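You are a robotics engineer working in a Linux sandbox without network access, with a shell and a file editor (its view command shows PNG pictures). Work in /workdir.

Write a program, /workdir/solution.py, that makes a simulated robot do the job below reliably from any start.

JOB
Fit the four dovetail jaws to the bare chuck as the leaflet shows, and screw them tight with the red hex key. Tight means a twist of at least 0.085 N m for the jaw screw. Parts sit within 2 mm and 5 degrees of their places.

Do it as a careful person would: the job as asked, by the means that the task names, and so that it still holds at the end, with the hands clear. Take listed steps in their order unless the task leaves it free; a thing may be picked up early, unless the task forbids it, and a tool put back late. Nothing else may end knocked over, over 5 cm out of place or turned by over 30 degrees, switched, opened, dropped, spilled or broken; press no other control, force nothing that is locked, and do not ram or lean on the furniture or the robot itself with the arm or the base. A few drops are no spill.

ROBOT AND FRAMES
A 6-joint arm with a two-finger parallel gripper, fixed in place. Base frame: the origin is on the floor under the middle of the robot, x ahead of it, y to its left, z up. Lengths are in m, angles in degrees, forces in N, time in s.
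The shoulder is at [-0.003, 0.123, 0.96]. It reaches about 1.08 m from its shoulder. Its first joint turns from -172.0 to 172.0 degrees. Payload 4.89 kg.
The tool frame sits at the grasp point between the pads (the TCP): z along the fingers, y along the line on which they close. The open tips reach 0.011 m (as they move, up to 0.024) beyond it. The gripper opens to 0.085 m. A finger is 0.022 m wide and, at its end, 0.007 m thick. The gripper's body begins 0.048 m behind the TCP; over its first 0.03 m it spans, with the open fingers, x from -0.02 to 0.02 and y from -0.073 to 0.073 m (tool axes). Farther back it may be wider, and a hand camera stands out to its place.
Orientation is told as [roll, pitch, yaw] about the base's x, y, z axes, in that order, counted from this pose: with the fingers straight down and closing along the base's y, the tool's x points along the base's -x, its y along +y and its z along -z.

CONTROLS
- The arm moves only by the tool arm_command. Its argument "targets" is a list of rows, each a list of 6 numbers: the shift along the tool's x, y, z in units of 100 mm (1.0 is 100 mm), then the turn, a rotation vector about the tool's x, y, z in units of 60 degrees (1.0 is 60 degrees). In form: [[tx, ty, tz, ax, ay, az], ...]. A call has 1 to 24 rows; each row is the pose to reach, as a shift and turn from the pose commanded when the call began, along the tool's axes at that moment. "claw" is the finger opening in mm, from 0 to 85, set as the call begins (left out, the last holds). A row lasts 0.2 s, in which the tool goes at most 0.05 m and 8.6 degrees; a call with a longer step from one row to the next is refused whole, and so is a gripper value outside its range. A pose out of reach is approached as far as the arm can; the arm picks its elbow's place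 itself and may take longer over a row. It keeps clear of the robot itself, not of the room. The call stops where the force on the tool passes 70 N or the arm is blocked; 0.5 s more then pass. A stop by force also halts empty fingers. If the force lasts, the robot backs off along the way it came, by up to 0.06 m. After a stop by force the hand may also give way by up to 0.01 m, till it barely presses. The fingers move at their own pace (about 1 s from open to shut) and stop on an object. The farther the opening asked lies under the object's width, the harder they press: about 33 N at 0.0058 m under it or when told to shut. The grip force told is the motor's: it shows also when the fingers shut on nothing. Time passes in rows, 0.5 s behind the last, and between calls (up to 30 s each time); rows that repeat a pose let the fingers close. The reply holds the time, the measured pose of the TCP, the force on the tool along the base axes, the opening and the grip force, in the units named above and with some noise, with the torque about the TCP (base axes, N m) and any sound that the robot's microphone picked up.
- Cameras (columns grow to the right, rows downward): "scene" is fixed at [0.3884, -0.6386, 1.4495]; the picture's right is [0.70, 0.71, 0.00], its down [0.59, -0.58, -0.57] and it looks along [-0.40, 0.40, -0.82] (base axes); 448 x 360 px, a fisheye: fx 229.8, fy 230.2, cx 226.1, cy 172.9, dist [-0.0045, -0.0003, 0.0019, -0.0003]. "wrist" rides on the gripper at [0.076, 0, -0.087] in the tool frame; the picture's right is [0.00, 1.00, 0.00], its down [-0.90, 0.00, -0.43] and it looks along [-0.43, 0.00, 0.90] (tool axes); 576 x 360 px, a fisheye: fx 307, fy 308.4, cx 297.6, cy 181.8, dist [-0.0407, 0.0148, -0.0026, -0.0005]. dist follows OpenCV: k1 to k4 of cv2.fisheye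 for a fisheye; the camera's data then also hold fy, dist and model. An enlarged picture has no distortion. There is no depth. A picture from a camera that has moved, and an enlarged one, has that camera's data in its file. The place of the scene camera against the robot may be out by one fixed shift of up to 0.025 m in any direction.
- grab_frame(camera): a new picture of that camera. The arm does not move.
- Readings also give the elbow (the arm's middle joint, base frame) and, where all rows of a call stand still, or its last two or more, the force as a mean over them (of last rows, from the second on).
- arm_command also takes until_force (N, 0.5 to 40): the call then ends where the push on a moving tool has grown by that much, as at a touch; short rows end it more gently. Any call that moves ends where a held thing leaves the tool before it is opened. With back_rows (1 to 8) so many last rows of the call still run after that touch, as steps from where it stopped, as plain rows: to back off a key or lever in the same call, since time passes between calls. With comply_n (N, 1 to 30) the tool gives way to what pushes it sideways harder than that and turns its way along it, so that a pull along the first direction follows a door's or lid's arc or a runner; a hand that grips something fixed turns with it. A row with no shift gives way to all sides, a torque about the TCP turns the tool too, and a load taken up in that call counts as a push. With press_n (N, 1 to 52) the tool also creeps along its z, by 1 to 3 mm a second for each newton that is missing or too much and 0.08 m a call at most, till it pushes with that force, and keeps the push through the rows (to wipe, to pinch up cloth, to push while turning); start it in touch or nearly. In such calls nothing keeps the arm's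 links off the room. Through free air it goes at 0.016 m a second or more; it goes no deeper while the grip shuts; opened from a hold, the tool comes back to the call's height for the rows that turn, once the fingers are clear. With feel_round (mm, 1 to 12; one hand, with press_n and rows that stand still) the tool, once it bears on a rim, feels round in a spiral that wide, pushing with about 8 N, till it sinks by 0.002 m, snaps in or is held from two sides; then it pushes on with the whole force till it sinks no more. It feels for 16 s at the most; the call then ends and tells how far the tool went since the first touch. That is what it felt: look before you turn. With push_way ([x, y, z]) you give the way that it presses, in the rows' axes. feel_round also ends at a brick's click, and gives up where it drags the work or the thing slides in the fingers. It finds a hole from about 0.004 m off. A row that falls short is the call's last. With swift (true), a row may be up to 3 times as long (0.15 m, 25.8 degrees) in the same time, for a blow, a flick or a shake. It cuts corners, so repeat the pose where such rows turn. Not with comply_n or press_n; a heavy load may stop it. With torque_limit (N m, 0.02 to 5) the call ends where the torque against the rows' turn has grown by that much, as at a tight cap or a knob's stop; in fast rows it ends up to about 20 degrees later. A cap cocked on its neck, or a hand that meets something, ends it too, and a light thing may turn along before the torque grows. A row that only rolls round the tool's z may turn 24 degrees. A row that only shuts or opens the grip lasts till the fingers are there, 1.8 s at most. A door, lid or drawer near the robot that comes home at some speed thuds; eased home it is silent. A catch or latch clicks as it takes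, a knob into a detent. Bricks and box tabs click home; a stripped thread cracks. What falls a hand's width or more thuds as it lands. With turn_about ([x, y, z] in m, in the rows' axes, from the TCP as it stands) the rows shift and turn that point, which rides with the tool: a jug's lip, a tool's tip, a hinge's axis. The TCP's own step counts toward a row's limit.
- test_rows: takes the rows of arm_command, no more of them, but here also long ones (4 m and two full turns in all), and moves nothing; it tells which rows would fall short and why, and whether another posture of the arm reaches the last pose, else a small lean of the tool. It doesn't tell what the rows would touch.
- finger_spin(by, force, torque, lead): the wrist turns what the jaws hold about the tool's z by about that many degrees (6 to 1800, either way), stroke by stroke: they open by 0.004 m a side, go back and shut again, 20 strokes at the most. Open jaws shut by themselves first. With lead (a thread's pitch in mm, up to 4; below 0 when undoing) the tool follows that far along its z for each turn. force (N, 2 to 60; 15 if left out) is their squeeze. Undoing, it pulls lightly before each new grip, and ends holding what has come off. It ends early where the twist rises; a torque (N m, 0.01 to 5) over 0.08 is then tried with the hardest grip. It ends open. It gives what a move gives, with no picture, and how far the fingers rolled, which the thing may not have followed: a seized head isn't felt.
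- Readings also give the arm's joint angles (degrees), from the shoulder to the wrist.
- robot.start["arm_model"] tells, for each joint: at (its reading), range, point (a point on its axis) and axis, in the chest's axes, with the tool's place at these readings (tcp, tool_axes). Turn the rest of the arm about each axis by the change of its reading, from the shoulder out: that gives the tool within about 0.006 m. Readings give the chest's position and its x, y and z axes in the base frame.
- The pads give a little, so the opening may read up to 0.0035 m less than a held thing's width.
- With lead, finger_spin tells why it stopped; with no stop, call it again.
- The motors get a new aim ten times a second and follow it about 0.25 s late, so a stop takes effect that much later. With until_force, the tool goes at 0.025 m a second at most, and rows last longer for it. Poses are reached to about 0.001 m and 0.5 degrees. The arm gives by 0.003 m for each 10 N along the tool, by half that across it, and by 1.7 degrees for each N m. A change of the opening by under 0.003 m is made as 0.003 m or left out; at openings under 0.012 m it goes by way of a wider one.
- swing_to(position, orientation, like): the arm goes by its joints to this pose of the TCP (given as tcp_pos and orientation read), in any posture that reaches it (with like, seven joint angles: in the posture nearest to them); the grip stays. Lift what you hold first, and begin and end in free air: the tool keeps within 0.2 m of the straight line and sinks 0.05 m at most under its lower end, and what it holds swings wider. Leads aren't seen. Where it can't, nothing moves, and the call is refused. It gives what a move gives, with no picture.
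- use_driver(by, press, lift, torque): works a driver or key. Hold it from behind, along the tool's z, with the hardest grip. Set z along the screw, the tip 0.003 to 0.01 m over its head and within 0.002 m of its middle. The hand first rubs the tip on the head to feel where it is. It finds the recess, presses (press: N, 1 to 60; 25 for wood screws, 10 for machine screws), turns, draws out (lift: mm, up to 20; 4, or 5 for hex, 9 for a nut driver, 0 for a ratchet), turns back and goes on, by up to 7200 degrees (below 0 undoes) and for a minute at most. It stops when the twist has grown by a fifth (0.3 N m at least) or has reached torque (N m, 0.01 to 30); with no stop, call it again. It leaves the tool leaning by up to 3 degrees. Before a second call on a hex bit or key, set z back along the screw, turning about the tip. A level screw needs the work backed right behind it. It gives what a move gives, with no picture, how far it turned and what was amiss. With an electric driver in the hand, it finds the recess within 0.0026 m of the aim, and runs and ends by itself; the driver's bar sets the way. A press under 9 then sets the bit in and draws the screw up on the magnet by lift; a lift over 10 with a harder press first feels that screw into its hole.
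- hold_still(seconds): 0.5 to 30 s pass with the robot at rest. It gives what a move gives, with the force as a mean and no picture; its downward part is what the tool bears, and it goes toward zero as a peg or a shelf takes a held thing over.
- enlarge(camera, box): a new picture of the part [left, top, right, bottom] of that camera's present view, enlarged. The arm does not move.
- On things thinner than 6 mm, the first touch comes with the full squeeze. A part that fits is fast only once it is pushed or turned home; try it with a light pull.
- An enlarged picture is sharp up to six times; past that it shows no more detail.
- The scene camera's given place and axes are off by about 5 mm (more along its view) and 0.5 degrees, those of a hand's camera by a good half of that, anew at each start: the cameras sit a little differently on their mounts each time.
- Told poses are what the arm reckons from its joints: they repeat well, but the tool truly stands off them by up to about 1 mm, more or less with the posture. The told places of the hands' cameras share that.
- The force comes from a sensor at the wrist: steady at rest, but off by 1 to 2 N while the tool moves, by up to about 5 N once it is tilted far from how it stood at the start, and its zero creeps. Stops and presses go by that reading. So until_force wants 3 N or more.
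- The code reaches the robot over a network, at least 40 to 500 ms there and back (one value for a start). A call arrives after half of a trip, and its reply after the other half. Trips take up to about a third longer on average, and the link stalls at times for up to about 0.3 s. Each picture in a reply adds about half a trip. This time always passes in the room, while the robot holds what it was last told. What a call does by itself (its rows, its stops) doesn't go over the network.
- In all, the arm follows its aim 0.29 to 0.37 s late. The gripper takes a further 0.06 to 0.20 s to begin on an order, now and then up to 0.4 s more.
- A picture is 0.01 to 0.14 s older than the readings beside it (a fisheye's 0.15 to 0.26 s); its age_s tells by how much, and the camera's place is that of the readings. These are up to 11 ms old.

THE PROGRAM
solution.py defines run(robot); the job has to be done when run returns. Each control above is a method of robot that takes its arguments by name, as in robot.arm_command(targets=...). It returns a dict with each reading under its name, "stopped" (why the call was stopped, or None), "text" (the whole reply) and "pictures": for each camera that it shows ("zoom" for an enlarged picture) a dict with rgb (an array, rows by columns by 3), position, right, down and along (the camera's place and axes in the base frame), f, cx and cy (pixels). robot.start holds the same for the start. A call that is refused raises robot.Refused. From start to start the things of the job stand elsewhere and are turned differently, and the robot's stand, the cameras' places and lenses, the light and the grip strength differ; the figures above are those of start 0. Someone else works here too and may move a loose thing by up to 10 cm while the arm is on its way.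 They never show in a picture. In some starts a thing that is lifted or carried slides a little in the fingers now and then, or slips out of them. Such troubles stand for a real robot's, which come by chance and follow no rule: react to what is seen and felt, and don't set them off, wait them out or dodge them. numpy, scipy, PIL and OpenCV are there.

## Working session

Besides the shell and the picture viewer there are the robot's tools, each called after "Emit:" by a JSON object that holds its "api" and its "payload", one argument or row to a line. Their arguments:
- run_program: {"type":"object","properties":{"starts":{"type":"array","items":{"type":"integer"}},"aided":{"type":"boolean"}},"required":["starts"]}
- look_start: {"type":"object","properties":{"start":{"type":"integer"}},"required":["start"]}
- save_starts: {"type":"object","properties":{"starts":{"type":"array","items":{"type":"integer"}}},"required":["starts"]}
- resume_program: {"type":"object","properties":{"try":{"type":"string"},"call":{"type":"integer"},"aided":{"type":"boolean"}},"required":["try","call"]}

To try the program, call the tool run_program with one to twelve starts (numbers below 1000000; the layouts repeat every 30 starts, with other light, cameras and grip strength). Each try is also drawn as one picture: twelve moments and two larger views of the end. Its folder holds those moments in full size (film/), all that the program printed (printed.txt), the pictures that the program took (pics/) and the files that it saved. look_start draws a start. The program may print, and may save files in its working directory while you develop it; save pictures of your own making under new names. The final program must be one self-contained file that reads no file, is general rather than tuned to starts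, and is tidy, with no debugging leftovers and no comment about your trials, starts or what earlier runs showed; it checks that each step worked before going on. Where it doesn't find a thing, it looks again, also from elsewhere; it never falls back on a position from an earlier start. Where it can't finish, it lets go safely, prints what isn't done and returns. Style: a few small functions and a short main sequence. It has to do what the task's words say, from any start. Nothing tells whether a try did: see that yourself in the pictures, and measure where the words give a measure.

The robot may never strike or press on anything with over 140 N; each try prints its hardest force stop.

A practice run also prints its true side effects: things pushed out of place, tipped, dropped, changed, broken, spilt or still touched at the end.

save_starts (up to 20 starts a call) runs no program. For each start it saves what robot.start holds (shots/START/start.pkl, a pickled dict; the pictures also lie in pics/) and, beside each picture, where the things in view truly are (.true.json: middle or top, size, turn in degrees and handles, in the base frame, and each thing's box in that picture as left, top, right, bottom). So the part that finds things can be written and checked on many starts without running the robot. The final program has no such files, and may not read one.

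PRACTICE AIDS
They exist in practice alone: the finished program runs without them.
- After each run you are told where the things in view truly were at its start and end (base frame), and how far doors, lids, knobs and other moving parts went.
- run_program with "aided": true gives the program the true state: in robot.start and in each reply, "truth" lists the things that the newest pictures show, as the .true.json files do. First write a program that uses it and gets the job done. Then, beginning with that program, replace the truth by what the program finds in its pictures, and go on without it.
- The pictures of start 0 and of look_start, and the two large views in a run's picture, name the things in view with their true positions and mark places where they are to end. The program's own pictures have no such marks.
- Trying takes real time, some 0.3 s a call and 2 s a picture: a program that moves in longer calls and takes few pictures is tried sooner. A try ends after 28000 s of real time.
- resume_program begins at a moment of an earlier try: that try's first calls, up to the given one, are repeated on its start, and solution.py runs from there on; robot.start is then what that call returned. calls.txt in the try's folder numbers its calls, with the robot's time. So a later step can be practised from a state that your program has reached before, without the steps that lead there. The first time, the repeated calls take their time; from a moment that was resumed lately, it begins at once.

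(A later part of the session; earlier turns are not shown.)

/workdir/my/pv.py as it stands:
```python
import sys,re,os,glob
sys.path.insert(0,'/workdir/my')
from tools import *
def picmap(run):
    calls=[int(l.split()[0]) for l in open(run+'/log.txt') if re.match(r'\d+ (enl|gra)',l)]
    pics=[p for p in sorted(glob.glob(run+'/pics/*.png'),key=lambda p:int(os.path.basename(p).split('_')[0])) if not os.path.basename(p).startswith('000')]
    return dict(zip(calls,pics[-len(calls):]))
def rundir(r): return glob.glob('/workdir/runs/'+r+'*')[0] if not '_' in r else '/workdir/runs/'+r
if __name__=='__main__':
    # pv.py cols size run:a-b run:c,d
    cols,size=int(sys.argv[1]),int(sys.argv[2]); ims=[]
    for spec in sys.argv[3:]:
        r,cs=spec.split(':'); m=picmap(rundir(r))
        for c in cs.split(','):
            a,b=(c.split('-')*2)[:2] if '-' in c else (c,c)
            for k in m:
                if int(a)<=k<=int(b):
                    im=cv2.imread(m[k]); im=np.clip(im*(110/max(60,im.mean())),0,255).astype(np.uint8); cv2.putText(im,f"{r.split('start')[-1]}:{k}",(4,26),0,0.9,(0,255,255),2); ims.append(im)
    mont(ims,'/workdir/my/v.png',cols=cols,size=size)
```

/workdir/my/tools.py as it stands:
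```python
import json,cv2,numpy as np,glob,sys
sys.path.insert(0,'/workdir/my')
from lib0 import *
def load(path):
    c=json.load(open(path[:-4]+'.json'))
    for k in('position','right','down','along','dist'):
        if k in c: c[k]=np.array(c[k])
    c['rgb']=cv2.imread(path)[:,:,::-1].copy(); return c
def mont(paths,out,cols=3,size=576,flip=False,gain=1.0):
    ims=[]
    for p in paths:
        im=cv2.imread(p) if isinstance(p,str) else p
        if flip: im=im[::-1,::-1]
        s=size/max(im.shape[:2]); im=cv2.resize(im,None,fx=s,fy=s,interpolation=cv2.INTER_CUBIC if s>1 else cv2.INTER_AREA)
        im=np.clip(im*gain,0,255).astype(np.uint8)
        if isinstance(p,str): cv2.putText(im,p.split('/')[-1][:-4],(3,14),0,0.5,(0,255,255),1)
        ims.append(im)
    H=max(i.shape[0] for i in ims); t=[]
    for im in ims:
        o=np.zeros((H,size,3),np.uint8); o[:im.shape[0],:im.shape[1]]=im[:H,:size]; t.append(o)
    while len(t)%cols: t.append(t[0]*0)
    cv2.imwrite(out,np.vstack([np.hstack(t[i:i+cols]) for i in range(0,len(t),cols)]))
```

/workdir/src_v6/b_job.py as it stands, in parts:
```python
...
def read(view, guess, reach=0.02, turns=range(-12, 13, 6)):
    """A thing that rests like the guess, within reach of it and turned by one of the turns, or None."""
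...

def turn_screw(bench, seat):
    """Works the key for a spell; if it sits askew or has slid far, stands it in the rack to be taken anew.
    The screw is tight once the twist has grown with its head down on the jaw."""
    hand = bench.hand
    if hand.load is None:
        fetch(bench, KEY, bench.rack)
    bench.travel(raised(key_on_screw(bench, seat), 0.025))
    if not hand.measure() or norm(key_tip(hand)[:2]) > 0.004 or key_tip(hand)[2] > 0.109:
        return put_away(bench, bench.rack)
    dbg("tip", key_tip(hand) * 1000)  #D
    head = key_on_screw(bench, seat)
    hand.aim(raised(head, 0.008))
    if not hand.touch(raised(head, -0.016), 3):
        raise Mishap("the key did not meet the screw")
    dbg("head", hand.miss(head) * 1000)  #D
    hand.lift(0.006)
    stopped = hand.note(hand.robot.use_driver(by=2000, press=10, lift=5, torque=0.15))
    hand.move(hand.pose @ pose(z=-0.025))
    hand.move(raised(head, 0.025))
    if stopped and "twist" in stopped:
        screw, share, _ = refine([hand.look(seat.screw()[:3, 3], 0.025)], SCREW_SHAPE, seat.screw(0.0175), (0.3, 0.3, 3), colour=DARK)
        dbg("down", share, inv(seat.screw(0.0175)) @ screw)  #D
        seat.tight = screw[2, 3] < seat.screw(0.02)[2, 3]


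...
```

```bash
cd /workdir; for r in runs/025*; do echo $r; grep "^[0-9]* use \|STATE turn\|STATE put" $r/log.txt | sed -E 's/.*STATE (.*)/\n\1:/; s/^[0-9]+ use .* g([0-9.]+) .*turned: ([-0-9.]+)(.*)/ \2\3/; s/ \| stopped: the bit has found no recess/N/; s/ \| stopped: .*twist.*/T/' | tr -d '\n' | sed 's/turn_screw/ | /g';  grep "^[0-9]* use " $r/log.txt | head -1 | sed -E 's/.* (g[0-9.]+) .*/      \1/'; done; sed -n '/^3[01][0-9] /p' runs/026_start70/log.txt | cut -c1-330 | tail -12
```

```text
runs/025_start60
 | right: 421.0 231.0 299.0T | left: 543.0 707.0 2.0T | far: 552.0 231.0 71.0T | near: 371.0 878.0 15.0Tput_key_back:      g39.1
runs/025_start61
 | right: 533.0 171.0 0.0N 0.0N 305.0T | left: 503.0 231.0 65.0T | far: 381.0 31.0 493.0 150.0T | near: 380.0 381.0 0.0N 0.0N 3.0Tput_key_back:      g33.1
runs/025_start62
 | right: 121.0 41.0 112.0 402.0 216.0T | left: 331.0 302.0 61.0 338.0T | far: 371.0 81.0 81.0 172.0 99.0T | near: 81.0 0.0N 432.0 553.0 61.0 65.0Tput_key_back:      g27.2
runs/025_start63
 | right: 0.0N 301.0 231.0 381.0 17.0T | left: 251.0 543.0 0.0N 328.0T | far: 381.0 381.0 126.0T | near: 91.0 100.0 493.0      g38.9
runs/025_start65
 | right: 0.0N 531.0 657.0T | left: 70.0N 370.0 0.0N 80.0 315.0T | far: 0.0N 520.0 160.0 397.0T | near: 80.0 249.0 491.0 69.0Tput_key_back:      g25.2
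runs/025_start67
 | right: 541.0 0.0N 190.0N 0.0N 284.0T | left: 0.0N 0.0N 0.0N 339.0 230.0 197.0T | far: 370.0 583.0N 250.0 0.0N 84.0T | near: 40.0 691.0 0.0N 295.0Tput_key_back:      g38.7
runs/025_start69
 | right: 240.0 878.0 16.0T | left: 0.0N 0.0N      g42.8
runs/025_start73
 | right: 121.0 452.0 534.0 71.0 125.0T | left: 71.0 431.0 534.0 61.0 175.0T | far: 131.0 823.0 71.0 61.0 143.0T | near: 61.0 0.0N 707.0 0.0N 532.0 514.0Tput_key_back:      g20.8
runs/025_start75
 | right: 231.0 281.0 153.0T | left: 442.0 90.0 271.0N 0.0N 0.0N 17.0T | far: 402.0 411.0 524.0T | near: 353.0 | stopped: it turns freely and follows no thread 443.0 | stopped: it turns freely and follows no thread 0.0N 61.0 31.0 41.0 0.0N 31.0 31.0 31.0 303.0 333.0 333.0 333.0      g43.3
runs/025_start76
 | right: 0.0N 0.0N 0.0N 380.0 380.0 2.0T | left: 380.0 230.0 30.0 165.0T | far: 844.0 91.0 0.0N 95.0T | near: 0.0N 562.0 160.0 316.0T 2.0Tput_key_back:      g21.9
runs/025_start78
 | right: 473.0 371.0 76.0T | left: 453.0 840.0T | far: 381.0 432.0 306.0T | near: 381.0 882.0 0.0N      g41.7
runs/025_start79
 | right: 41.0 191.0 443.0 381.0 16.0T | left: 381.0 120.0 461.0T | far: 0.0N 370.0 30.0 331.0T | near: 251.0 0.0N 524.0 324.0Tput_key_back:      g28.8
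308 enl {'camera': 'wrist', 'box': [166, 99, 426, 360]} jaw [0.747, 0.025, 0.829] y180.0 t0 z[0.815, 0.842]; jaw [0.78, 0.058, 0.829] y90.0 t0 z[0.815, 0.842]; jaw [0.813, 0.025, 0.829] y0.0 t0 z[0.815, 0.842]; jaw [0.78, -0.008, 0.829] y-90.0 t0 z[0.815, 0.842]; screw [0.741, 0.025, 0.827] y180.0 t0 z[0.818, 0.836]; screw [0.81
309 arm {'n': 2} t445.6 p[0.7783, -0.0168, 0.9387] o[0.2, 0.1, -0.1] F[0.3, -0.7, -0.4] T[0.12, 0.04, 0.01] w0.0156 g22.9 j6 -12.0
310 arm {'n': 2} t446.8 p[0.7781, -0.0156, 0.9376] o[0.2, 0.1, -0.1] F[0.6, -1.2, -0.7] T[0.18, 0.09, 0.01] w0.0156 g22.9 j6 -11.9
311 arm {'n': 2} t447.9 p[0.7792, -0.0166, 0.9384] o[0.2, 0.1, -0.1] F[0.4, -0.6, -0.4] T[0.08, 0.07, 0.0] w0.0156 g23.0 j6 -12.0
312 arm {'n': 2} t449.0 p[0.7782, -0.0164, 0.9385] o[0.2, 0.1, -0.1] F[0.5, -0.5, -0.9] T[0.09, 0.08, 0.02] w0.0156 g23.0 j6 -12.0
313 arm {'until_force': 3, 'n': 3} t450.4 p[0.7783, -0.0166, 0.9295] o[0.2, 0.1, -0.1] F[0.4, -0.7, 1.3] T[0.11, 0.01, 0.02] w0.0156 g23.2 j6 -12.0 !! stopped in row 2: the force on the tool changed by as much as was asked; the commanded pose now lies on the row's line, as far along as the tool got
314 arm {'n': 2} t451.5 p[0.7784, -0.0166, 0.9353] o[0.2, 0.1, -0.1] F[0.6, -0.8, -0.8] T[0.14, 0.08, -0.01] w0.0156 g22.9 j6 -12.0
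315 use {'by': 2000, 'press': 10, 'lift': 5, 'torque': 0.15} t523.4 p[0.7755, -0.0194, 0.9357] o[0.4, -0.4, -146.6] F[0.6, -0.4, -0.7] T[0.07, 0.09, -0.01] w0.0156 g22.8 j6 134.5 !! turned: 31.0
316 arm {'n': 2} t524.5 p[0.7755, -0.0193, 0.9604] o[0.4, -0.4, -146.6] F[0.2, -0.2, -0.8] T[0.04, 0.02, -0.02] w0.0156 g22.8 j6 134.5
317 arm {'n': 20} t529.2 p[0.7778, -0.0152, 0.9552] o[-0.2, -0.2, -0.1] F[0.0, -0.4, -0.5] T[0.07, 0.0, 0.0] w0.0156 g22.8 j6 -11.8
318 arm {'n': 2} t530.3 p[0.7793, -0.0161, 0.955] o[-0.2, -0.2, -0.2] F[0.0, -0.3, -0.6] T[0.03, 0.02, 0.01] w0.0156 g23.4 j6 -11.8
319 enl {'camera': 'wrist', 'box': [166, 99, 427, 360]} jaw [0.747, 0.025, 0.829] y180.0 t0 z[0.815, 0.842]; jaw [0.78, 0.058, 0.829] y90.0 t0 z[0.815, 0.842]; jaw [0.813, 0.025, 0.829] y0.0 t0 z[0.815, 0.842]; jaw [0.78, -0.008, 0.829] y-90.0 t0 z[0.815, 0.842]; screw [0.741, 0.025, 0.827] y180.0 t0 z[0.818, 0.836]; screw [0.81
```

```bash
cd /workdir; cat > my/t42.py <<'E'
import re,sys,numpy as np
for run in sys.argv[1:]:
    print(run); last=None; tprev=0
    L=open(f'/workdir/runs/{run}/log.txt').read().split('\n')
    on=False
    for l in L:
        if 'STATE turn' in l: on=True; print('  ',l.split()[-1])
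        if not on: continue
        m=re.match(r'(\d+) use .* t([\d.]+) p\[(.*?)\] o\[(.*?)\].* j6 (\S+) !! (.*)',l)
        if m:
            p=np.array(eval(m[3])); last=(m[1],round(float(m[2])-tprev),m[4],m[5],re.sub('mean force: \[.*?\] \| ','',m[6])[:60],p)
        m=re.match(r'\d+ arm .* t([\d.]+) p',l)
        if m: tprev=float(m[1])
        if 'tip (' in l: tip=l.split('tip')[1]
        if 'head (' in l: head=l.split('head')[1]
        if last and re.match(r'\d+ enl',l):
            s=[(np.linalg.norm(np.array(eval(a))[:2]-last[-1][:2]),a,b,c) for a,b,c in re.findall(r'screw (\[.*?\]) y(\S+) t\S+ z(\[.*?\])',l)]
            k=re.findall(r'key (\[.*?\]) y(\S+) t(\S+)',l)
            s=min(s) if s else (1,)
            print('     ',*last[:-1],'|',s[2:] if s[0]<.02 else '-',[x[1:] for x in k],tip,head); last=None
E
python3 my/t42.py 026_start70 026_start78 2>/dev/null | cut -c1-260
```

```text
026_start70
   turn_screwright
      315 72 0.4, -0.4, -146.6 134.5 turned: 31.0 | ('61.0', '[0.818, 0.836]') [('0.0', '1')]  (-0.713 0.681 94.104)  (-0.235 0.124 -0.603)
      326 50 0.1, -0.4, -143.0 131.0 turned: 463.0 | ('152.0', '[0.817, 0.835]') [('0.0', '1')]  (0.595 -0.270 93.952)  (0.135 0.410 -1.045)
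      334 48 0.3, -1.5, -150.8 139.3 turned: 493.0 | ('-128.0', '[0.815, 0.833]') [('0.0', '2')]  (1.309 0.258 92.873)  (0.609 0.228 -1.668)
      345 63 -0.4, -1.6, -7.5 -4.3 turned: 0.0 | stopped: the bit has found no recess | ('-135.0', '[0.815, 0.833]') [('0.0', '3')]  (1.645 0.082 92.931)  (0.137 0.088 -3.739)
      356 67 -0.2, -1.2, -155.8 143.8 turned: 51.0 | ('-160.0', '[0.815, 0.833]') [('0.0', '4')]  (2.180 -0.052 92.779)  (-0.595 0.391 -4.490)
      367 47 0.2, -1.4, -146.0 134.4 turned: 61.0 | ('160.0', '[0.815, 0.833]') [('0.0', '5')]  (3.601 -0.626 92.051)  (0.962 -0.031 -4.740)
      411 63 1.2, -1.9, 1.4 -14.1 turned: 0.0 | stopped: the bit has found no recess | ('173.0', '[0.815, 0.833]') [('0.0', '3')]  (1.676 0.867 94.990)  (-0.702 -0.123 -4.094)
      422 63 0.7, -3.1, -33.1 20.9 turned: 81.0 | stopped: the bit has found no recess | ('95.0', '[0.815, 0.833]') [('0.0', '5')]  (2.965 0.064 94.409)  (-0.222 0.173 -4.126)
      469 69 1.3, -0.5, -155.5 143.8 turned: 71.0 | ('33.0', '[0.815, 0.833]') [('0.0', '1')]  (-0.662 0.619 94.203)  (-0.212 0.191 -3.696)
      480 58 1.0, -1.6, -155.8 144.3 turned: 81.0 | ('7.0', '[0.815, 0.833]') [('0.0', '1')]  (0.461 -0.784 93.985)  (-1.034 -0.711 -4.491)
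      491 59 -0.2, -2.5, -151.8 140.3 turned: 101.0 | ('149.0', '[0.814, 0.832]') [('0.0', '3')]  (1.398 -0.517 94.847)  (0.763 0.018 -5.739)
      502 58 0.1, -2.5, -146.2 134.8 turned: 60.0 | ('92.0', '[0.814, 0.832]') [('0.0', '4')]  (1.619 -0.162 93.796)  (-0.098 0.077 -5.999)
      513 63 -0.8, -3.4, -5.5 -6.1 turned: 0.0 | stopped: the bit has found no recess | ('80.0', '[0.814, 0.832]') [('0.0', '6')]  (2.199 -0.360 93.196)  (-0.629 -0.307 -6.405)
026_start78
   turn_screwright
      296 61 -0.1, -0.8, -132.2 137.2 turned: 371.0 | ('-72.0', '[0.816, 0.834]') [('0.0', '0')]  (-0.462 0.886 94.659)  (0.022 -0.233 -3.761)
      307 66 -0.6, -0.3, -137.9 142.5 turned: 684.0 | ('163.0', '[0.814, 0.832]') [('0.0', '1')]  (0.008 0.018 97.713)  (0.229 -0.290 -2.413)
      318 16 0.1, -0.2, 38.6 -33.9 turned: 5.0 | stopped: the twist has grown | ('95.0', '[0.814, 0.832]') [('-1.0', '1')]  (0.199 -0.148 105.067)  (0.018 0.119 -4.264)
   turn_screwleft
      330 58 -0.2, 0.4, -125.3 136.8 turned: 434.0 | ('20.0', '[0.816, 0.834]') [('0.0', '1')]  (-1.361 -0.221 105.932)  (0.119 -0.378 -1.235)
      341 63 0.0, 0.7, 14.2 -2.6 turned: 0.0 | stopped: the bit has found no recess | ('-42.0', '[0.816, 0.834]') [('0.0', '1')]  (-2.325 0.042 105.720)  (-0.353 -0.592 -1.814)
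      352 63 0.2, 0.6, 7.3 4.1 turned: 0.0 | stopped: the bit has found no recess | ('-31.0', '[0.816, 0.834]') [('0.0', '0')]  (-3.034 0.057 106.228)  (-0.345 0.585 -2.824)
      363 63 0.3, 0.6, 15.5 -4.1 turned: 0.0 | stopped: the bit has found no recess | ('-57.0', '[0.816, 0.834]') [('0.0', '0')]  (-3.380 -0.133 106.558)  (0.259 -0.658 -3.262)
      374 63 0.0, 0.4, 7.9 3.9 turned: 0.0 | stopped: the bit has found no recess | ('-35.0', '[0.816, 0.834]') [('0.0', '1')]  (-3.702 -0.216 106.464)  (0.203 0.169 -3.681)
      385 63 0.2, 0.6, 7.7 3.9 turned: 0.0 | stopped: the bit has found no recess | ('-30.0', '[0.816, 0.834]') [('0.0', '1')]  (-3.590 -0.198 103.371)  (-0.276 -0.269 -3.539)
      396 46 0.1, 0.4, 76.2 -64.4 turned: 0.0 | stopped: the bit has found no recess | ('-33.0', '[0.816, 0.834]') [('0.0', '1')]  (-3.547 -0.381 103.597)  (-0.139 0.069 -4.091)
      588 58 0.2, 0.0, -123.2 134.9 turned: 493.0 | ('58.0', '[0.814, 0.832]') [('0.0', '1')]  (-0.966 0.736 93.480)  (0.179 -0.070 -2.875)
      599 30 -0.1, -0.7, 14.7 -3.1 turned: 49.0 | stopped: the twist has grown | ('-106.0', '[0.814, 0.832]') [('0.0', '1')]  (-0.482 0.090 98.298)  (0.664 -0.321 -7.698)
   turn_screwfar
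      611 62 0.0, -0.4, -135.3 143.2 turned: 381.0 | ('-44.0', '[0.816, 0.834]') [('0.0', '1')]  (-0.125 0.255 97.922)  (0.444 -0.223 -3.822)
      622 62 0.0, -0.3, -131.5 139.4 turned: 232.0 | ('168.0', '[0.815, 0.833]') [('0.0', '1')]  (0.121 -0.153 97.608)  (0.163 -0.019 -2.206)
      633 35 0.5, -0.8, -135.1 143.2 turned: 272.0 | stopped: the twist has grown | ('169.0', '[0.814, 0.832]') [('0.0', '1')]  (0.160 -0.249 97.357)  (0.502 -0.227 -4.358)
   turn_screwnear
      645 66 -0.7, -1.2, -125.5 134.4 turned: 342.0 | ('55.0', '[0.817, 0.835]') [('0.0', '1')]  (0.832 -0.113 96.923)  (0.577 -0.091 -3.730)
      656 53 0.6, -0.8, -135.0 144.3 turned: 381.0 | ('-154.0', '[0.815, 0.833]') [('0.0', '1')]  (1.142 0.043 96.667)  (0.507 -0.042 -2.674)
      667 55 0.2, -1.2, -18.8 27.7 turned: 128.0 | stopped: the twist has grown | ('157.0', '[0.814, 0.832]') [('0.0', '0')]  (1.081 0.021 101.115)  (0.575 0.104 -3.615)
```

```bash
cd /workdir; cat > my/t43.py <<'E'
import re,sys,glob,numpy as np
for run in sorted(sum((glob.glob('/workdir/runs/'+a+'*') for a in sys.argv[1:]),[])):
    L=open(run+'/log.txt').read().split('\n')
    m=[l for l in L if ' calibrate ' in l]
    if not m: continue
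    c=np.array(re.findall('<(.*?)>',m[0])[0].split(),float)[:2]/1000
    hist={k:[] for k in ('right','left','far','near')}; cur=None; uses={k:[] for k in hist}
    for l in L:
        if 'STATE' in l: cur=l.split()[-1]
        m=re.match(r'(\d+) use .*turned: (\S+)(.*)',l)
        if m: uses[cur[10:]].append(m[2][:-2]+('T' if 'twist' in m[3] else 'N' if 'recess' in m[3] else 'F' if m[3] else ''))
        for a,b,z in re.findall(r'screw (\[.*?\]) y(\S+) t\S+ z(\[.*?\])',l):
            p=np.array(eval(a)); d=p[:2]-c
            if p[2]>.82 and p[2]<.829 and abs(np.linalg.norm(d)-.039)<.005:
                k=('far' if d[0]>0 else 'near') if abs(d[0])>abs(d[1]) else ('left' if d[1]>0 else 'right')
                hist[k].append((cur,float(b),p[2]))
    print(run[-11:],end='')
    for k,h in hist.items():
        pre=[x for x in h if x[0]!='turn_screw'+k and x[2]>.8255]
        if pre and h[-1][2]<.825: print(f' | {k} {pre[-1][1]:5.0f} {(pre[-1][1]-h[-1][1]+180)%360-180:4.0f} {h[-1][2]} {uses[k][-1] if uses[k] else ""}',end='')
    print()
E
python3 my/t43.py 020 021 025 026 2>&1 | cut -c1-200
```

```text
020_start16
020_start30
020_start33
020_start34
020_start38
020_start39
020_start41
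020_start42
020_start44
020_start46
020_start48
021_start16
021_start31
021_start32
021_start35
021_start36
021_start37
025_start60 | right    89   22 0.823 299T | left  -127   21 0.823 2T | far   180   10 0.823 71T | near   179   18 0.823 15T
025_start61 | right   100   26 0.823 305T | left   -89   23 0.823 65T | far   180   24 0.823 150T | near  -179   18 0.823 3T
025_start62 | right    88   22 0.823 216T | left   -95   22 0.823 338T | far   178   18 0.823 99T | near   150   22 0.823 65T
025_start63 | right    91   18 0.823 17T | left   -88   22 0.823 328T | far  -179   18 0.823 126T | near  -174 -125 0.824 493
025_start65 | right    93   23 0.823 657T | left   -90   23 0.823 315T | far   135   25 0.823 397T | near  -169   16 0.823 69T
025_start67 | right    95 -138 0.823 284T | left   -45   36 0.823 197T | far  -134  102 0.823 84T
025_start69 | right    90   18 0.823 16T
025_start73 | right    90   22 0.823 125T | left   -87   23 0.823 175T | far   147   20 0.823 143T | near  -175   18 0.823 514T
025_start75 | right    91   18 0.823 153T | left   -75   19 0.823 17T | far   180   22 0.823 524T
025_start76 | right  -124  122 0.823 2T | left  -134  -97 0.823 165T
025_start78 | right    91   25 0.823 76T | left   -89   22 0.823 840T | far   175   23 0.823 306T | near   178    5 0.823 0N
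025_start79 | right   120   12 0.823 16T | left  -120   18 0.823 461T | far  -179   23 0.823 331T | near  -152   23 0.823 324T
026_start63 | right    94   25 0.823 214T | left   -60   21 0.823 856T | far  -166   25 0.823 684T | near  -150   23 0.823 186T
026_start64 | right    90   24 0.823 822T | left   -91   22 0.823 87T | far   180   17 0.823 456T | near   150   10 0.823 398T
026_start66 | right    90   23 0.823 52T | left   -92   23 0.823 583T | far  -180   23 0.823 353T | near   167   18 0.823 64T
026_start68 | right    91   24 0.823 418T | left   -82   25 0.823 709T | far   178   20 0.823 879T | near   168   20 0.823 77T
026_start69 | right    92   26 0.823 133T | left  -113   21 0.823 85T | far   179   17 0.823 17T | near  -180   17 0.823 2T
026_start70 | right    71   -9 0.823 0N
026_start74 | right    53   26 0.823 108T | left   -90   22 0.823 165T | far   150   24 0.823 468T | near   180   24 0.823 535T
026_start78 | right   119   24 0.823 5T | left   -90   16 0.823 49T | far  -178   13 0.823 272T | near  -179   24 0.823 128T
```

```bash
cd /workdir; grep -h " use " runs/*/log.txt | sed -E "s/.*(\{.*\}).*/\1/" | sort | uniq -c; grep -l "crack" runs/*/log.txt runs/*/printed.txt | head; grep -h " use .*twist" runs/026*/log.txt | cut -c1-260 | sed -E 's/\{.*\}//' | head -40; grep -l "torque_limit" runs/*/log.txt | head
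```

```text
    457 {'by': 2000, 'press': 10, 'lift': 5, 'torque': 0.15}
      1 {'by': 2000, 'press': 15, 'lift': 5, 'torque': 0.15}
      4 {'by': 2000, 'press': 3, 'lift': 5, 'torque': 0.15}
      2 {'by': 2000, 'press': 5, 'lift': 5, 'torque': 0.15}
382 use  t821.3 p[0.8304, 0.0354, 0.9319] o[0.2, 0.2, 72.9] F[0.0, 0.6, 0.6] T[0.01, -0.06, -0.24] w0.0156 g38.8 j6 -80.2 !! turned: 214.0 | stopped: the twist has grown
402 use  t959.0 p[0.8301, 0.1146, 0.9335] o[-0.1, 0.3, -17.4] F[-0.4, 0.2, 0.2] T[0.03, 0.01, -0.26] w0.0156 g39.0 j6 16.0 !! turned: 856.0 | stopped: the twist has grown
436 use  t1177.2 p[0.8688, 0.0752, 0.9328] o[0.1, 0.3, -7.3] F[-0.6, 1.2, 0.8] T[-0.08, -0.03, -0.29] w0.0156 g38.9 j6 3.1 !! turned: 684.0 | stopped: the twist has grown
501 use  t1559.6 p[0.791, 0.0755, 0.9334] o[0.2, -0.1, -108.9] F[-0.2, 1.5, 0.0] T[-0.01, 0.02, -0.29] w0.0156 g38.9 j6 104.3 !! turned: 186.0 | stopped: the twist has grown
323 use  t648.1 p[0.78, 0.0362, 0.9216] o[0.0, 0.1, 10.5] F[0.3, 0.2, 0.6] T[-0.01, 0.03, -0.23] w0.0157 g34.4 j6 -18.3 !! turned: 822.0 | stopped: the twist has grown
368 use  t903.7 p[0.7795, 0.1144, 0.9215] o[-0.4, -0.2, 71.1] F[1.6, -0.2, -0.3] T[0.04, 0.05, -0.19] w0.0157 g34.3 j6 -72.7 !! turned: 87.0 | stopped: the twist has grown
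402 use  t1120.9 p[0.8182, 0.0751, 0.9207] o[0.4, -0.4, -137.6] F[1.3, 0.1, -0.6] T[0.04, 0.08, 0.03] w0.0157 g35.0 j6 133.3 !! turned: 456.0 | stopped: the twist has grown
436 use  t1340.5 p[0.7404, 0.0751, 0.9203] o[0.3, -1.1, -95.6] F[1.1, -0.1, 0.6] T[0.05, 0.05, -0.21] w0.0157 g34.8 j6 91.0 !! turned: 398.0 | stopped: the twist has grown
361 use  t632.7 p[0.7794, 0.1861, 0.9274] o[-0.4, 0.1, 71.3] F[-0.9, -0.2, 2.2] T[-0.02, -0.23, -0.23] w0.0157 g29.3 j6 -67.2 !! turned: 52.0 | stopped: the twist has grown
384 use  t779.2 p[0.7795, 0.2641, 0.9321] o[-0.4, -0.4, 68.2] F[-1.2, 1.0, 2.5] T[-0.18, -0.15, -0.23] w0.0159 g28.7 j6 -58.2 !! turned: 583.0 | stopped: the twist has grown
418 use  t974.3 p[0.8189, 0.2249, 0.9279] o[0.0, -1.3, 99.8] F[-2.1, 0.4, 1.3] T[-0.06, -0.26, -0.25] w0.0157 g28.7 j6 -93.5 !! turned: 353.0 | stopped: the twist has grown
463 use  t1256.0 p[0.7409, 0.2249, 0.9329] o[0.1, -1.4, 32.4] F[-1.5, 0.5, 0.2] T[-0.08, -0.19, -0.18] w0.0159 g28.5 j6 -25.1 !! turned: 64.0 | stopped: the twist has grown
376 use  t705.5 p[0.7796, 0.0859, 0.9215] o[-0.3, 0.3, 71.4] F[1.0, -0.7, 1.4] T[0.08, 0.08, -0.22] w0.0156 g34.0 j6 -75.1 !! turned: 418.0 | stopped: the twist has grown
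419 use  t1010.0 p[0.7798, 0.164, 0.9217] o[0.1, 0.1, -103.3] F[0.6, 0.6, 1.4] T[-0.09, 0.05, -0.24] w0.0156 g34.0 j6 105.6 !! turned: 709.0 | stopped: the twist has grown
441 use  t1148.0 p[0.8187, 0.1246, 0.9219] o[0.3, -1.0, -18.4] F[-0.6, 1.1, 1.5] T[-0.07, -0.06, -0.24] w0.0156 g33.5 j6 17.6 !! turned: 879.0 | stopped: the twist has grown
475 use  t1316.0 p[0.7412, 0.1249, 0.9246] o[0.0, -0.5, 32.4] F[-0.6, 0.3, 1.6] T[-0.02, -0.03, -0.13] w0.0156 g33.7 j6 -33.3 !! turned: 77.0 | stopped: the twist has grown
398 use  t840.9 p[0.7306, 0.1351, 0.9273] o[-0.1, -1.0, 69.9] F[0.9, -0.1, 1.5] T[0.1, 0.11, -0.27] w0.0156 g43.0 j6 -70.1 !! turned: 133.0 | stopped: the twist has grown
429 use  t1047.2 p[0.7311, 0.2128, 0.9333] o[0.7, -1.3, 49.2] F[-0.2, -0.2, 0.8] T[0.07, 0.02, -0.09] w0.0156 g43.0 j6 -43.1 !! turned: 85.0 | stopped: the twist has grown
463 use  t1230.1 p[0.7697, 0.1748, 0.9334] o[0.1, -2.0, -76.1] F[1.1, -0.1, 1.7] T[0.04, 0.07, -0.02] w0.0156 g42.4 j6 80.1 !! turned: 17.0 | stopped: the twist has grown
497 use  t1421.9 p[0.6911, 0.1746, 0.9331] o[0.5, -2.2, -75.6] F[0.5, 0.0, 1.0] T[0.04, 0.1, -0.02] w0.0156 g42.4 j6 80.0 !! turned: 2.0 | stopped: the twist has grown
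365 use  t725.5 p[0.6292, 0.0861, 0.9299] o[0.1, -1.5, -30.0] F[0.9, -0.6, 0.4] T[0.15, 0.07, -0.26] w0.0156 g30.0 j6 25.4 !! turned: 108.0 | stopped: the twist has grown
399 use  t922.0 p[0.6297, 0.1638, 0.9335] o[0.2, -1.0, 11.4] F[0.3, 0.1, 0.4] T[-0.03, 0.06, -0.23] w0.016 g29.9 j6 -8.6 !! turned: 165.0 | stopped: the twist has grown
466 use  t1337.3 p[0.6684, 0.1253, 0.9327] o[0.5, -2.3, -110.2] F[2.1, -0.1, 0.6] T[0.06, 0.19, -0.25] w0.016 g29.9 j6 110.3 !! turned: 468.0 | stopped: the twist has grown
565 use  t1802.2 p[0.5905, 0.1253, 0.921] o[0.1, -0.7, -79.9] F[0.2, 0.8, 1.6] T[-0.02, -0.03, -0.25] w0.0156 g29.7 j6 79.3 !! turned: 535.0 | stopped: the twist has grown
318 use  t593.1 p[0.681, 0.1867, 0.933] o[0.1, -0.2, 38.6] F[-0.6, 0.3, 0.9] T[0.0, -0.04, -0.25] w0.0155 g41.5 j6 -33.9 !! turned: 5.0 | stopped: the twist has grown
599 use  t1591.1 p[0.6797, 0.264, 0.9259] o[-0.1, -0.7, 14.7] F[0.0, -0.1, 1.6] T[0.01, 0.17, -0.01] w0.0155 g41.5 j6 -3.1 !! turned: 49.0 | stopped: the twist has grown
633 use  t1787.9 p[0.7189, 0.2261, 0.9254] o[0.5, -0.8, -135.1] F[0.7, -0.2, -0.1] T[0.05, 0.1, 0.05] w0.0155 g41.8 j6 143.2 !! turned: 272.0 | stopped: the twist has grown
667 use  t2004.0 p[0.6405, 0.2251, 0.9294] o[0.2, -1.2, -18.8] F[0.4, 0.5, 0.7] T[-0.01, 0.08, -0.25] w0.0155 g41.2 j6 27.7 !! turned: 128.0 | stopped: the twist has grown
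```

```bash
cd /workdir; awk '/^396 use/{f=1} /^588 use/{f=0} f' runs/026_start78/log.txt | grep "^##" | cut -c1-230
```

```text
## 400 t1094 measure key (0.850 0.900) <-0.2 -0.4 12.4 -0.1 -2.7 0.3>
## 403 t1098 key hole 0.831 <-1.1 -0.0 0.0 0.0 0.0 -0.0>
## 403 t1098 homes (0.262 0.332) 2.654
## 405 t1099 measure key (0.920 0.920) <-0.3 -0.3 12.2 -0.1 -2.8 0.3>
## 412 t1108 touch key (-1.185 0.443 24.009)
## 413 t1125 felt (-3.526 0.823 23.687)
## 413 t1125 stuck (-3.526 0.823 23.687)
## 415 t1126 measure key (0.910 0.910) <-0.4 -0.3 12.1 -0.0 -3.0 0.3>
## 422 t1135 touch key (-1.503 0.574 23.912)
## 423 t1152 felt (-4.165 0.628 23.768)
## 423 t1152 stuck (-4.165 0.628 23.768)
## 425 t1154 measure key (0.880 0.880) <-0.6 -0.2 12.6 -0.0 -3.0 0.3>
## 432 t1162 touch key (-1.127 -0.202 24.170)
## 433 t1179 felt (-1.077 -3.124 24.359)
## 433 t1179 stuck (-1.077 -3.124 24.359)
## 434 t1181 MISHAP the key did not go in
## 437 t1182 key hole 0.889 <0.6 -0.3 0.0 0.0 0.0 -0.0>
## 437 t1182 homes (0.262 0.332) 2.984
## 439 t1183 measure key (0.880 0.880) <-0.7 -0.2 12.8 -0.0 -3.0 0.3>
## 446 t1192 touch key (-1.758 -0.368 23.875)
## 447 t1209 felt (-4.096 -0.017 23.860)
## 447 t1209 stuck (-4.096 -0.017 23.860)
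## 449 t1210 measure key (0.850 0.900) <-0.9 -0.2 13.1 0.0 -3.4 0.3>
## 456 t1219 touch key (-1.409 0.236 23.467)
## 457 t1236 felt (-2.332 -2.101 23.296)
## 457 t1236 stuck (-2.332 -2.101 23.296)
## 459 t1237 measure key (0.920 0.920) <-0.9 -0.2 13.0 0.1 -3.4 0.3>
## 466 t1246 touch key (-1.112 0.893 23.272)
## 467 t1263 felt (-1.267 -2.806 23.483)
## 467 t1263 stuck (-1.267 -2.806 23.483)
## 470 t1266 key hole 0.889 <0.3 -0.2 0.0 0.0 0.0 -0.0>
## 470 t1266 homes (0.261 0.331) 3.421
## 472 t1267 measure key (0.900 0.910) <-1.0 -0.1 13.2 0.1 -3.4 0.3>
## 479 t1275 touch key (-1.041 0.070 23.290)
## 480 t1292 felt (-3.606 1.643 23.222)
## 480 t1292 stuck (-3.606 1.643 23.222)
## 482 t1294 measure key (0.870 0.870) <-0.8 -0.1 13.0 0.1 -3.4 0.3>
## 489 t1302 touch key (-0.732 -0.602 23.473)
## 490 t1320 felt (-2.217 -3.014 23.271)
## 490 t1320 stuck (-2.217 -3.014 23.271)
## 492 t1321 measure key (0.850 0.870) <-1.0 -0.1 13.0 0.1 -3.5 0.3>
## 499 t1330 touch key (-1.967 0.394 23.246)
## 500 t1347 felt (-2.749 1.440 23.397)
## 500 t1347 stuck (-2.749 1.440 23.397)
## 501 t1348 park key 16.273 <477.8 185.2 805.1 3.0 53.4 -176.3> 3.489
## 516 t1372 read key 0.418 0.453 <568.9 8.8 850.0 0.0 0.0 104.4>
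## 519 t1374 read key 0.495 0.363 <522.4 -42.5 850.0 0.0 0.0 108.9>
## 520 t1374 read key 0.465 0.435 <586.3 20.7 850.0 0.0 0.0 90.5>
## 525 t1380 read key 0.621 0.367 <459.2 164.1 850.0 0.0 0.0 4.9>
## 526 t1380 read key 0.399 0.486 <571.1 -29.9 850.0 0.0 0.0 118.8>
## 532 t1392 study key 0.776 (0.890 0.900 0.280 0.240 0.240 0.290 0.350 0.260 0.890 0.350 0.440 0.230)
## 532 t1392 hunt key (0.495 0.161 0.748) 0.902 <478.6 173.2 781.0 -0.5 68.4 174.4> 68.380 0.740
## 532 t1392 plan key 19.665 <478.6 173.2 781.3 -0.5 68.4 174.4> <472.0 173.8 790.1 180.0 50.0 174.9> 27.600 18.380
## 535 t1416 key hole 0.884 <0.3 -0.2 0.0 0.0 0.0 -0.0>
## 548 t1435 measure key (0.900 0.900) <1.7 -0.5 0.4 -0.5 -1.5 0.3>
## 548 t1435 homes (0.055 0.115 0.237 0.311) 19.845
## 554 t1444 measure key (0.920 0.940) <1.8 -0.3 1.1 -0.4 -2.4 0.3>
## 561 t1453 touch key (-9.734 -0.399 26.086)
## 562 t1459 felt (0.956 -0.551 2.206)
## 564 t1462 plan key 0.066 <749.7 57.9 850.0 0.0 0.0 153.9> <749.7 57.9 838.0 180.0 0.0 153.9> 30 0.000
## 568 t1465 read key 0.917 0.974 <752.5 56.7 850.0 0.0 0.0 154.5>
## 578 t1479 measure key (0.880 0.890) <-0.1 -0.3 -0.3 -0.7 -0.5 -0.3>
## 581 t1483 measure key (0.850 0.850) <0.1 -0.3 -0.5 -0.6 -0.6 -0.3>
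## 581 t1483 tip (-0.966 0.736 93.480)
## 586 t1489 head (0.179 -0.070 -2.875)
```

```bash
cd /workdir; cat > my/t44.py <<'E'
import re,sys,glob,numpy as np
rows=[]
for run in sorted(sum((glob.glob('/workdir/runs/'+a+'*') for a in sys.argv[1:]),[])):
    prevN=0
    for l in open(run+'/log.txt'):
        if ' tip (' in l: tip=np.array(l.split('(')[1].split(')')[0].split(),float)
        if ' head (' in l: head=np.array(l.split('(')[1].split(')')[0].split(),float)
        m=re.match(r'(\d+) use .* g([\d.]+) .*turned: (\S+)(.*)',l)
        if m:
            N='recess' in m[4]; rows.append((np.hypot(*tip[:2]),tip[2],float(m[2]),float(m[3]),N,'twist' in m[4],prevN,np.hypot(*head[:2]))); prevN=N
r=np.array(rows); r=r[r[:,5]==0]
for name,c,bins in (('ecc',0,(0,.7,1.2,1.8,2.4,3,5)),('z',1,(85,94,96,99,103,110)),('grip',2,(0,25,30,35,40,50)),('prevN',6,(0,.5,2)),('aim',7,(0,.25,.5,.8,3))):
    for a,b in zip(bins,bins[1:]):
        s=r[(r[:,c]>=a)&(r[:,c]<b)]
        if len(s): print(name,a,b,len(s),'turn %.0f N %.2f'%(s[:,3].mean(),s[:,4].mean()))
E
python3 my/t44.py 026; echo;  python3 my/t44.py 025
```

```text
ecc 0 0.7 25 turn 361 N 0.12
ecc 0.7 1.2 20 turn 273 N 0.20
ecc 1.2 1.8 22 turn 271 N 0.14
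ecc 1.8 2.4 8 turn 164 N 0.50
ecc 2.4 3 1 turn 81 N 1.00
ecc 3 5 10 turn 140 N 0.60
z 85 94 23 turn 219 N 0.22
z 94 96 15 turn 185 N 0.13
z 96 99 7 turn 433 N 0.00
z 99 103 6 turn 588 N 0.00
z 103 110 35 turn 253 N 0.40
grip 0 25 13 turn 115 N 0.31
grip 25 30 18 turn 410 N 0.22
grip 30 35 19 turn 258 N 0.05
grip 35 40 12 turn 214 N 0.33
grip 40 50 24 turn 287 N 0.33
prevN 0 0.5 68 turn 310 N 0.13
prevN 0.5 2 18 turn 118 N 0.67
aim 0 0.25 16 turn 265 N 0.12
aim 0.25 0.5 26 turn 309 N 0.19
aim 0.5 0.8 30 turn 250 N 0.33
aim 0.8 3 14 turn 247 N 0.29

ecc 0 0.7 55 turn 229 N 0.25
ecc 0.7 1.2 41 turn 245 N 0.22
ecc 1.2 1.8 25 turn 272 N 0.24
ecc 1.8 2.4 19 turn 293 N 0.21
ecc 2.4 3 15 turn 241 N 0.27
z 85 94 57 turn 257 N 0.23
z 94 96 16 turn 166 N 0.38
z 96 99 24 turn 248 N 0.25
z 99 103 29 turn 277 N 0.17
z 103 110 29 turn 252 N 0.24
grip 0 25 38 turn 252 N 0.24
grip 25 30 33 turn 200 N 0.15
grip 30 35 13 turn 239 N 0.31
grip 35 40 36 turn 287 N 0.31
grip 40 50 35 turn 256 N 0.23
prevN 0 0.5 128 turn 253 N 0.20
prevN 0.5 2 27 turn 229 N 0.41
aim 0 0.25 24 turn 207 N 0.21
aim 0.25 0.5 58 turn 258 N 0.22
aim 0.5 0.8 45 turn 228 N 0.29
aim 0.8 3 28 turn 299 N 0.21
```

```bash
cd /workdir; cat my/t37.py; cat my/t38.py; grep -E "^(400|405|415|439|472|492) enl" runs/026_start78/log.txt | sed -E 's/.*(key [^;]*).*/\1/' ; grep -E "^(399|404|411|412|413|414) " runs/026_start78/log.txt | cut -c1-420; python3 my/pv.py 4 360 026_start78:400,403,405,415,437,439,492,578
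```

```text
import sys; sys.path.insert(0,'/workdir/my')
from t36 import *
for run in sorted(glob.glob('/workdir/runs/'+sys.argv[1]+'*')):
    out=[]
    for c,tag,l,tool,truth in parse(run):
        if tag=='plan' and 'key' in l: out.append('\n   G')
        if tag=='measure' and l.split()[4]=='key' and tilt(tool)>175:
            sh=re.search(r'\((.*?)\) <(.*?)>',l); f=np.array(sh[2].split(),float)
            t=placed(pose(*f[:3]*MM,*f[3:]),(0,0,.094))*1000
            out.append(f"{t[0]:.1f},{t[1]:.1f},{t[2]-94:.0f}"+('' if float(sh[1].split()[1])>.7 else '?'))
    print(run[-2:],' '.join(out)[1:])
import sys; sys.path.insert(0,'/workdir/my')
from t36 import *
rows=[]
for run in sorted(glob.glob('/workdir/runs/025*')):
    for c,tag,l,tool,truth in parse(run):
        if tag=='measure' and l.split()[4]=='key' and tilt(tool)>175:
            t=[x for x in truth if x[0]=='key']
            if not t or t[0][3]>30: continue
            sh=re.search(r'\((.*?)\) <(.*?)>',l); f=np.array(sh[2].split(),float)
            est=placed(pose(*f[:3]*MM,*f[3:]),(0,0,.041))*1000; rel=placed(inv(tool),t[0][1])*1000
            rows.append((int(run[-2:]),c,*rel,t[0][3],*(est-rel),f[4],*map(float,sh[1].split())))
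rows=np.array(rows); print(len(rows),'err mean',rows[:,6:9].mean(0),'std',rows[:,6:9].std(0))
for lo,hi in ((20,38),(38,42.5),(42.5,46),(46,49),(49,60)):
    r=rows[(rows[:,4]>lo)&(rows[:,4]<=hi)]; print(lo,hi,len(r),r[:,6:9].mean(0),r[:,6:9].std(0))
np.set_printoptions(precision=2)
print(rows[(abs(rows[:,6])>2)|(abs(rows[:,8])>4)])
key [0.676, 0.264, 0.913] y0.0 t1 z[0.86, 0.967]
key [0.75, 0.06, 0.856] y-86.0 t4 z[0.801, 0.911]
key [0.749, 0.062, 0.853] y-86.0 t4 z[0.798, 0.909]
key [0.748, 0.06, 0.855] y-86.0 t4 z[0.8, 0.91]
key [0.749, 0.062, 0.857] y-86.0 t4 z[0.801, 0.913]
key [0.752, 0.061, 0.854] y-86.0 t4 z[0.798, 0.909]
399 arm {'n': 2} t1093.5 p[0.677, 0.2647, 0.9648] o[0.1, 0.1, -0.1] F[0.0, 0.1, -0.8] T[-0.02, 0.01, 0.01] w0.0155 g41.9 j6 11.7
404 arm {'n': 2} t1099.3 p[0.7503, 0.0567, 0.9068] o[-0.2, 2.6, -86.0] F[0.3, 0.3, -1.1] T[-0.04, 0.06, 0.0] w0.0155 g41.9 j6 78.6
411 arm {'n': 2} t1106.7 p[0.7499, 0.0558, 0.8801] o[-0.4, 3.1, -86.1] F[-0.2, 0.3, -0.9] T[-0.04, -0.01, 0.0] w0.0155 g42.2 j6 78.4
412 arm {'until_force': 4, 'n': 3} t1108.0 p[0.7499, 0.0557, 0.8742] o[-0.4, 3.1, -86.1] F[0.3, 0.5, 0.2] T[-0.09, 0.03, 0.01] w0.0155 g41.4 j6 78.4 !! stopped in row 1: the force on the tool changed by as much as was asked; the commanded pose now lies on the row's line, as far along as the tool got
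413 arm {'press_n': 6, 'push_way': [-0.0540788129847753, 0.006971044412607104, 0.9985123366919185], 'feel_round': 3, 'n': 4} t1125.2 p[0.7498, 0.0585, 0.874] o[-0.6, 2.9, -86.7] F[-2.4, 0.2, 6.5] T[0.03, 0.24, 0.02] w0.0155 g41.6 j6 79.4 !! mean force: [-0.19, -0.14, 5.31] | the tool went since the first touch: [-0.0002, 0.0028, 0.0]
414 arm {'n': 3} t1126.5 p[0.7498, 0.0586, 0.9045] o[-0.3, 2.9, -86.0] F[0.2, 0.1, -1.3] T[0.0, 0.05, 0.01] w0.0155 g42.5 j6 78.7
```

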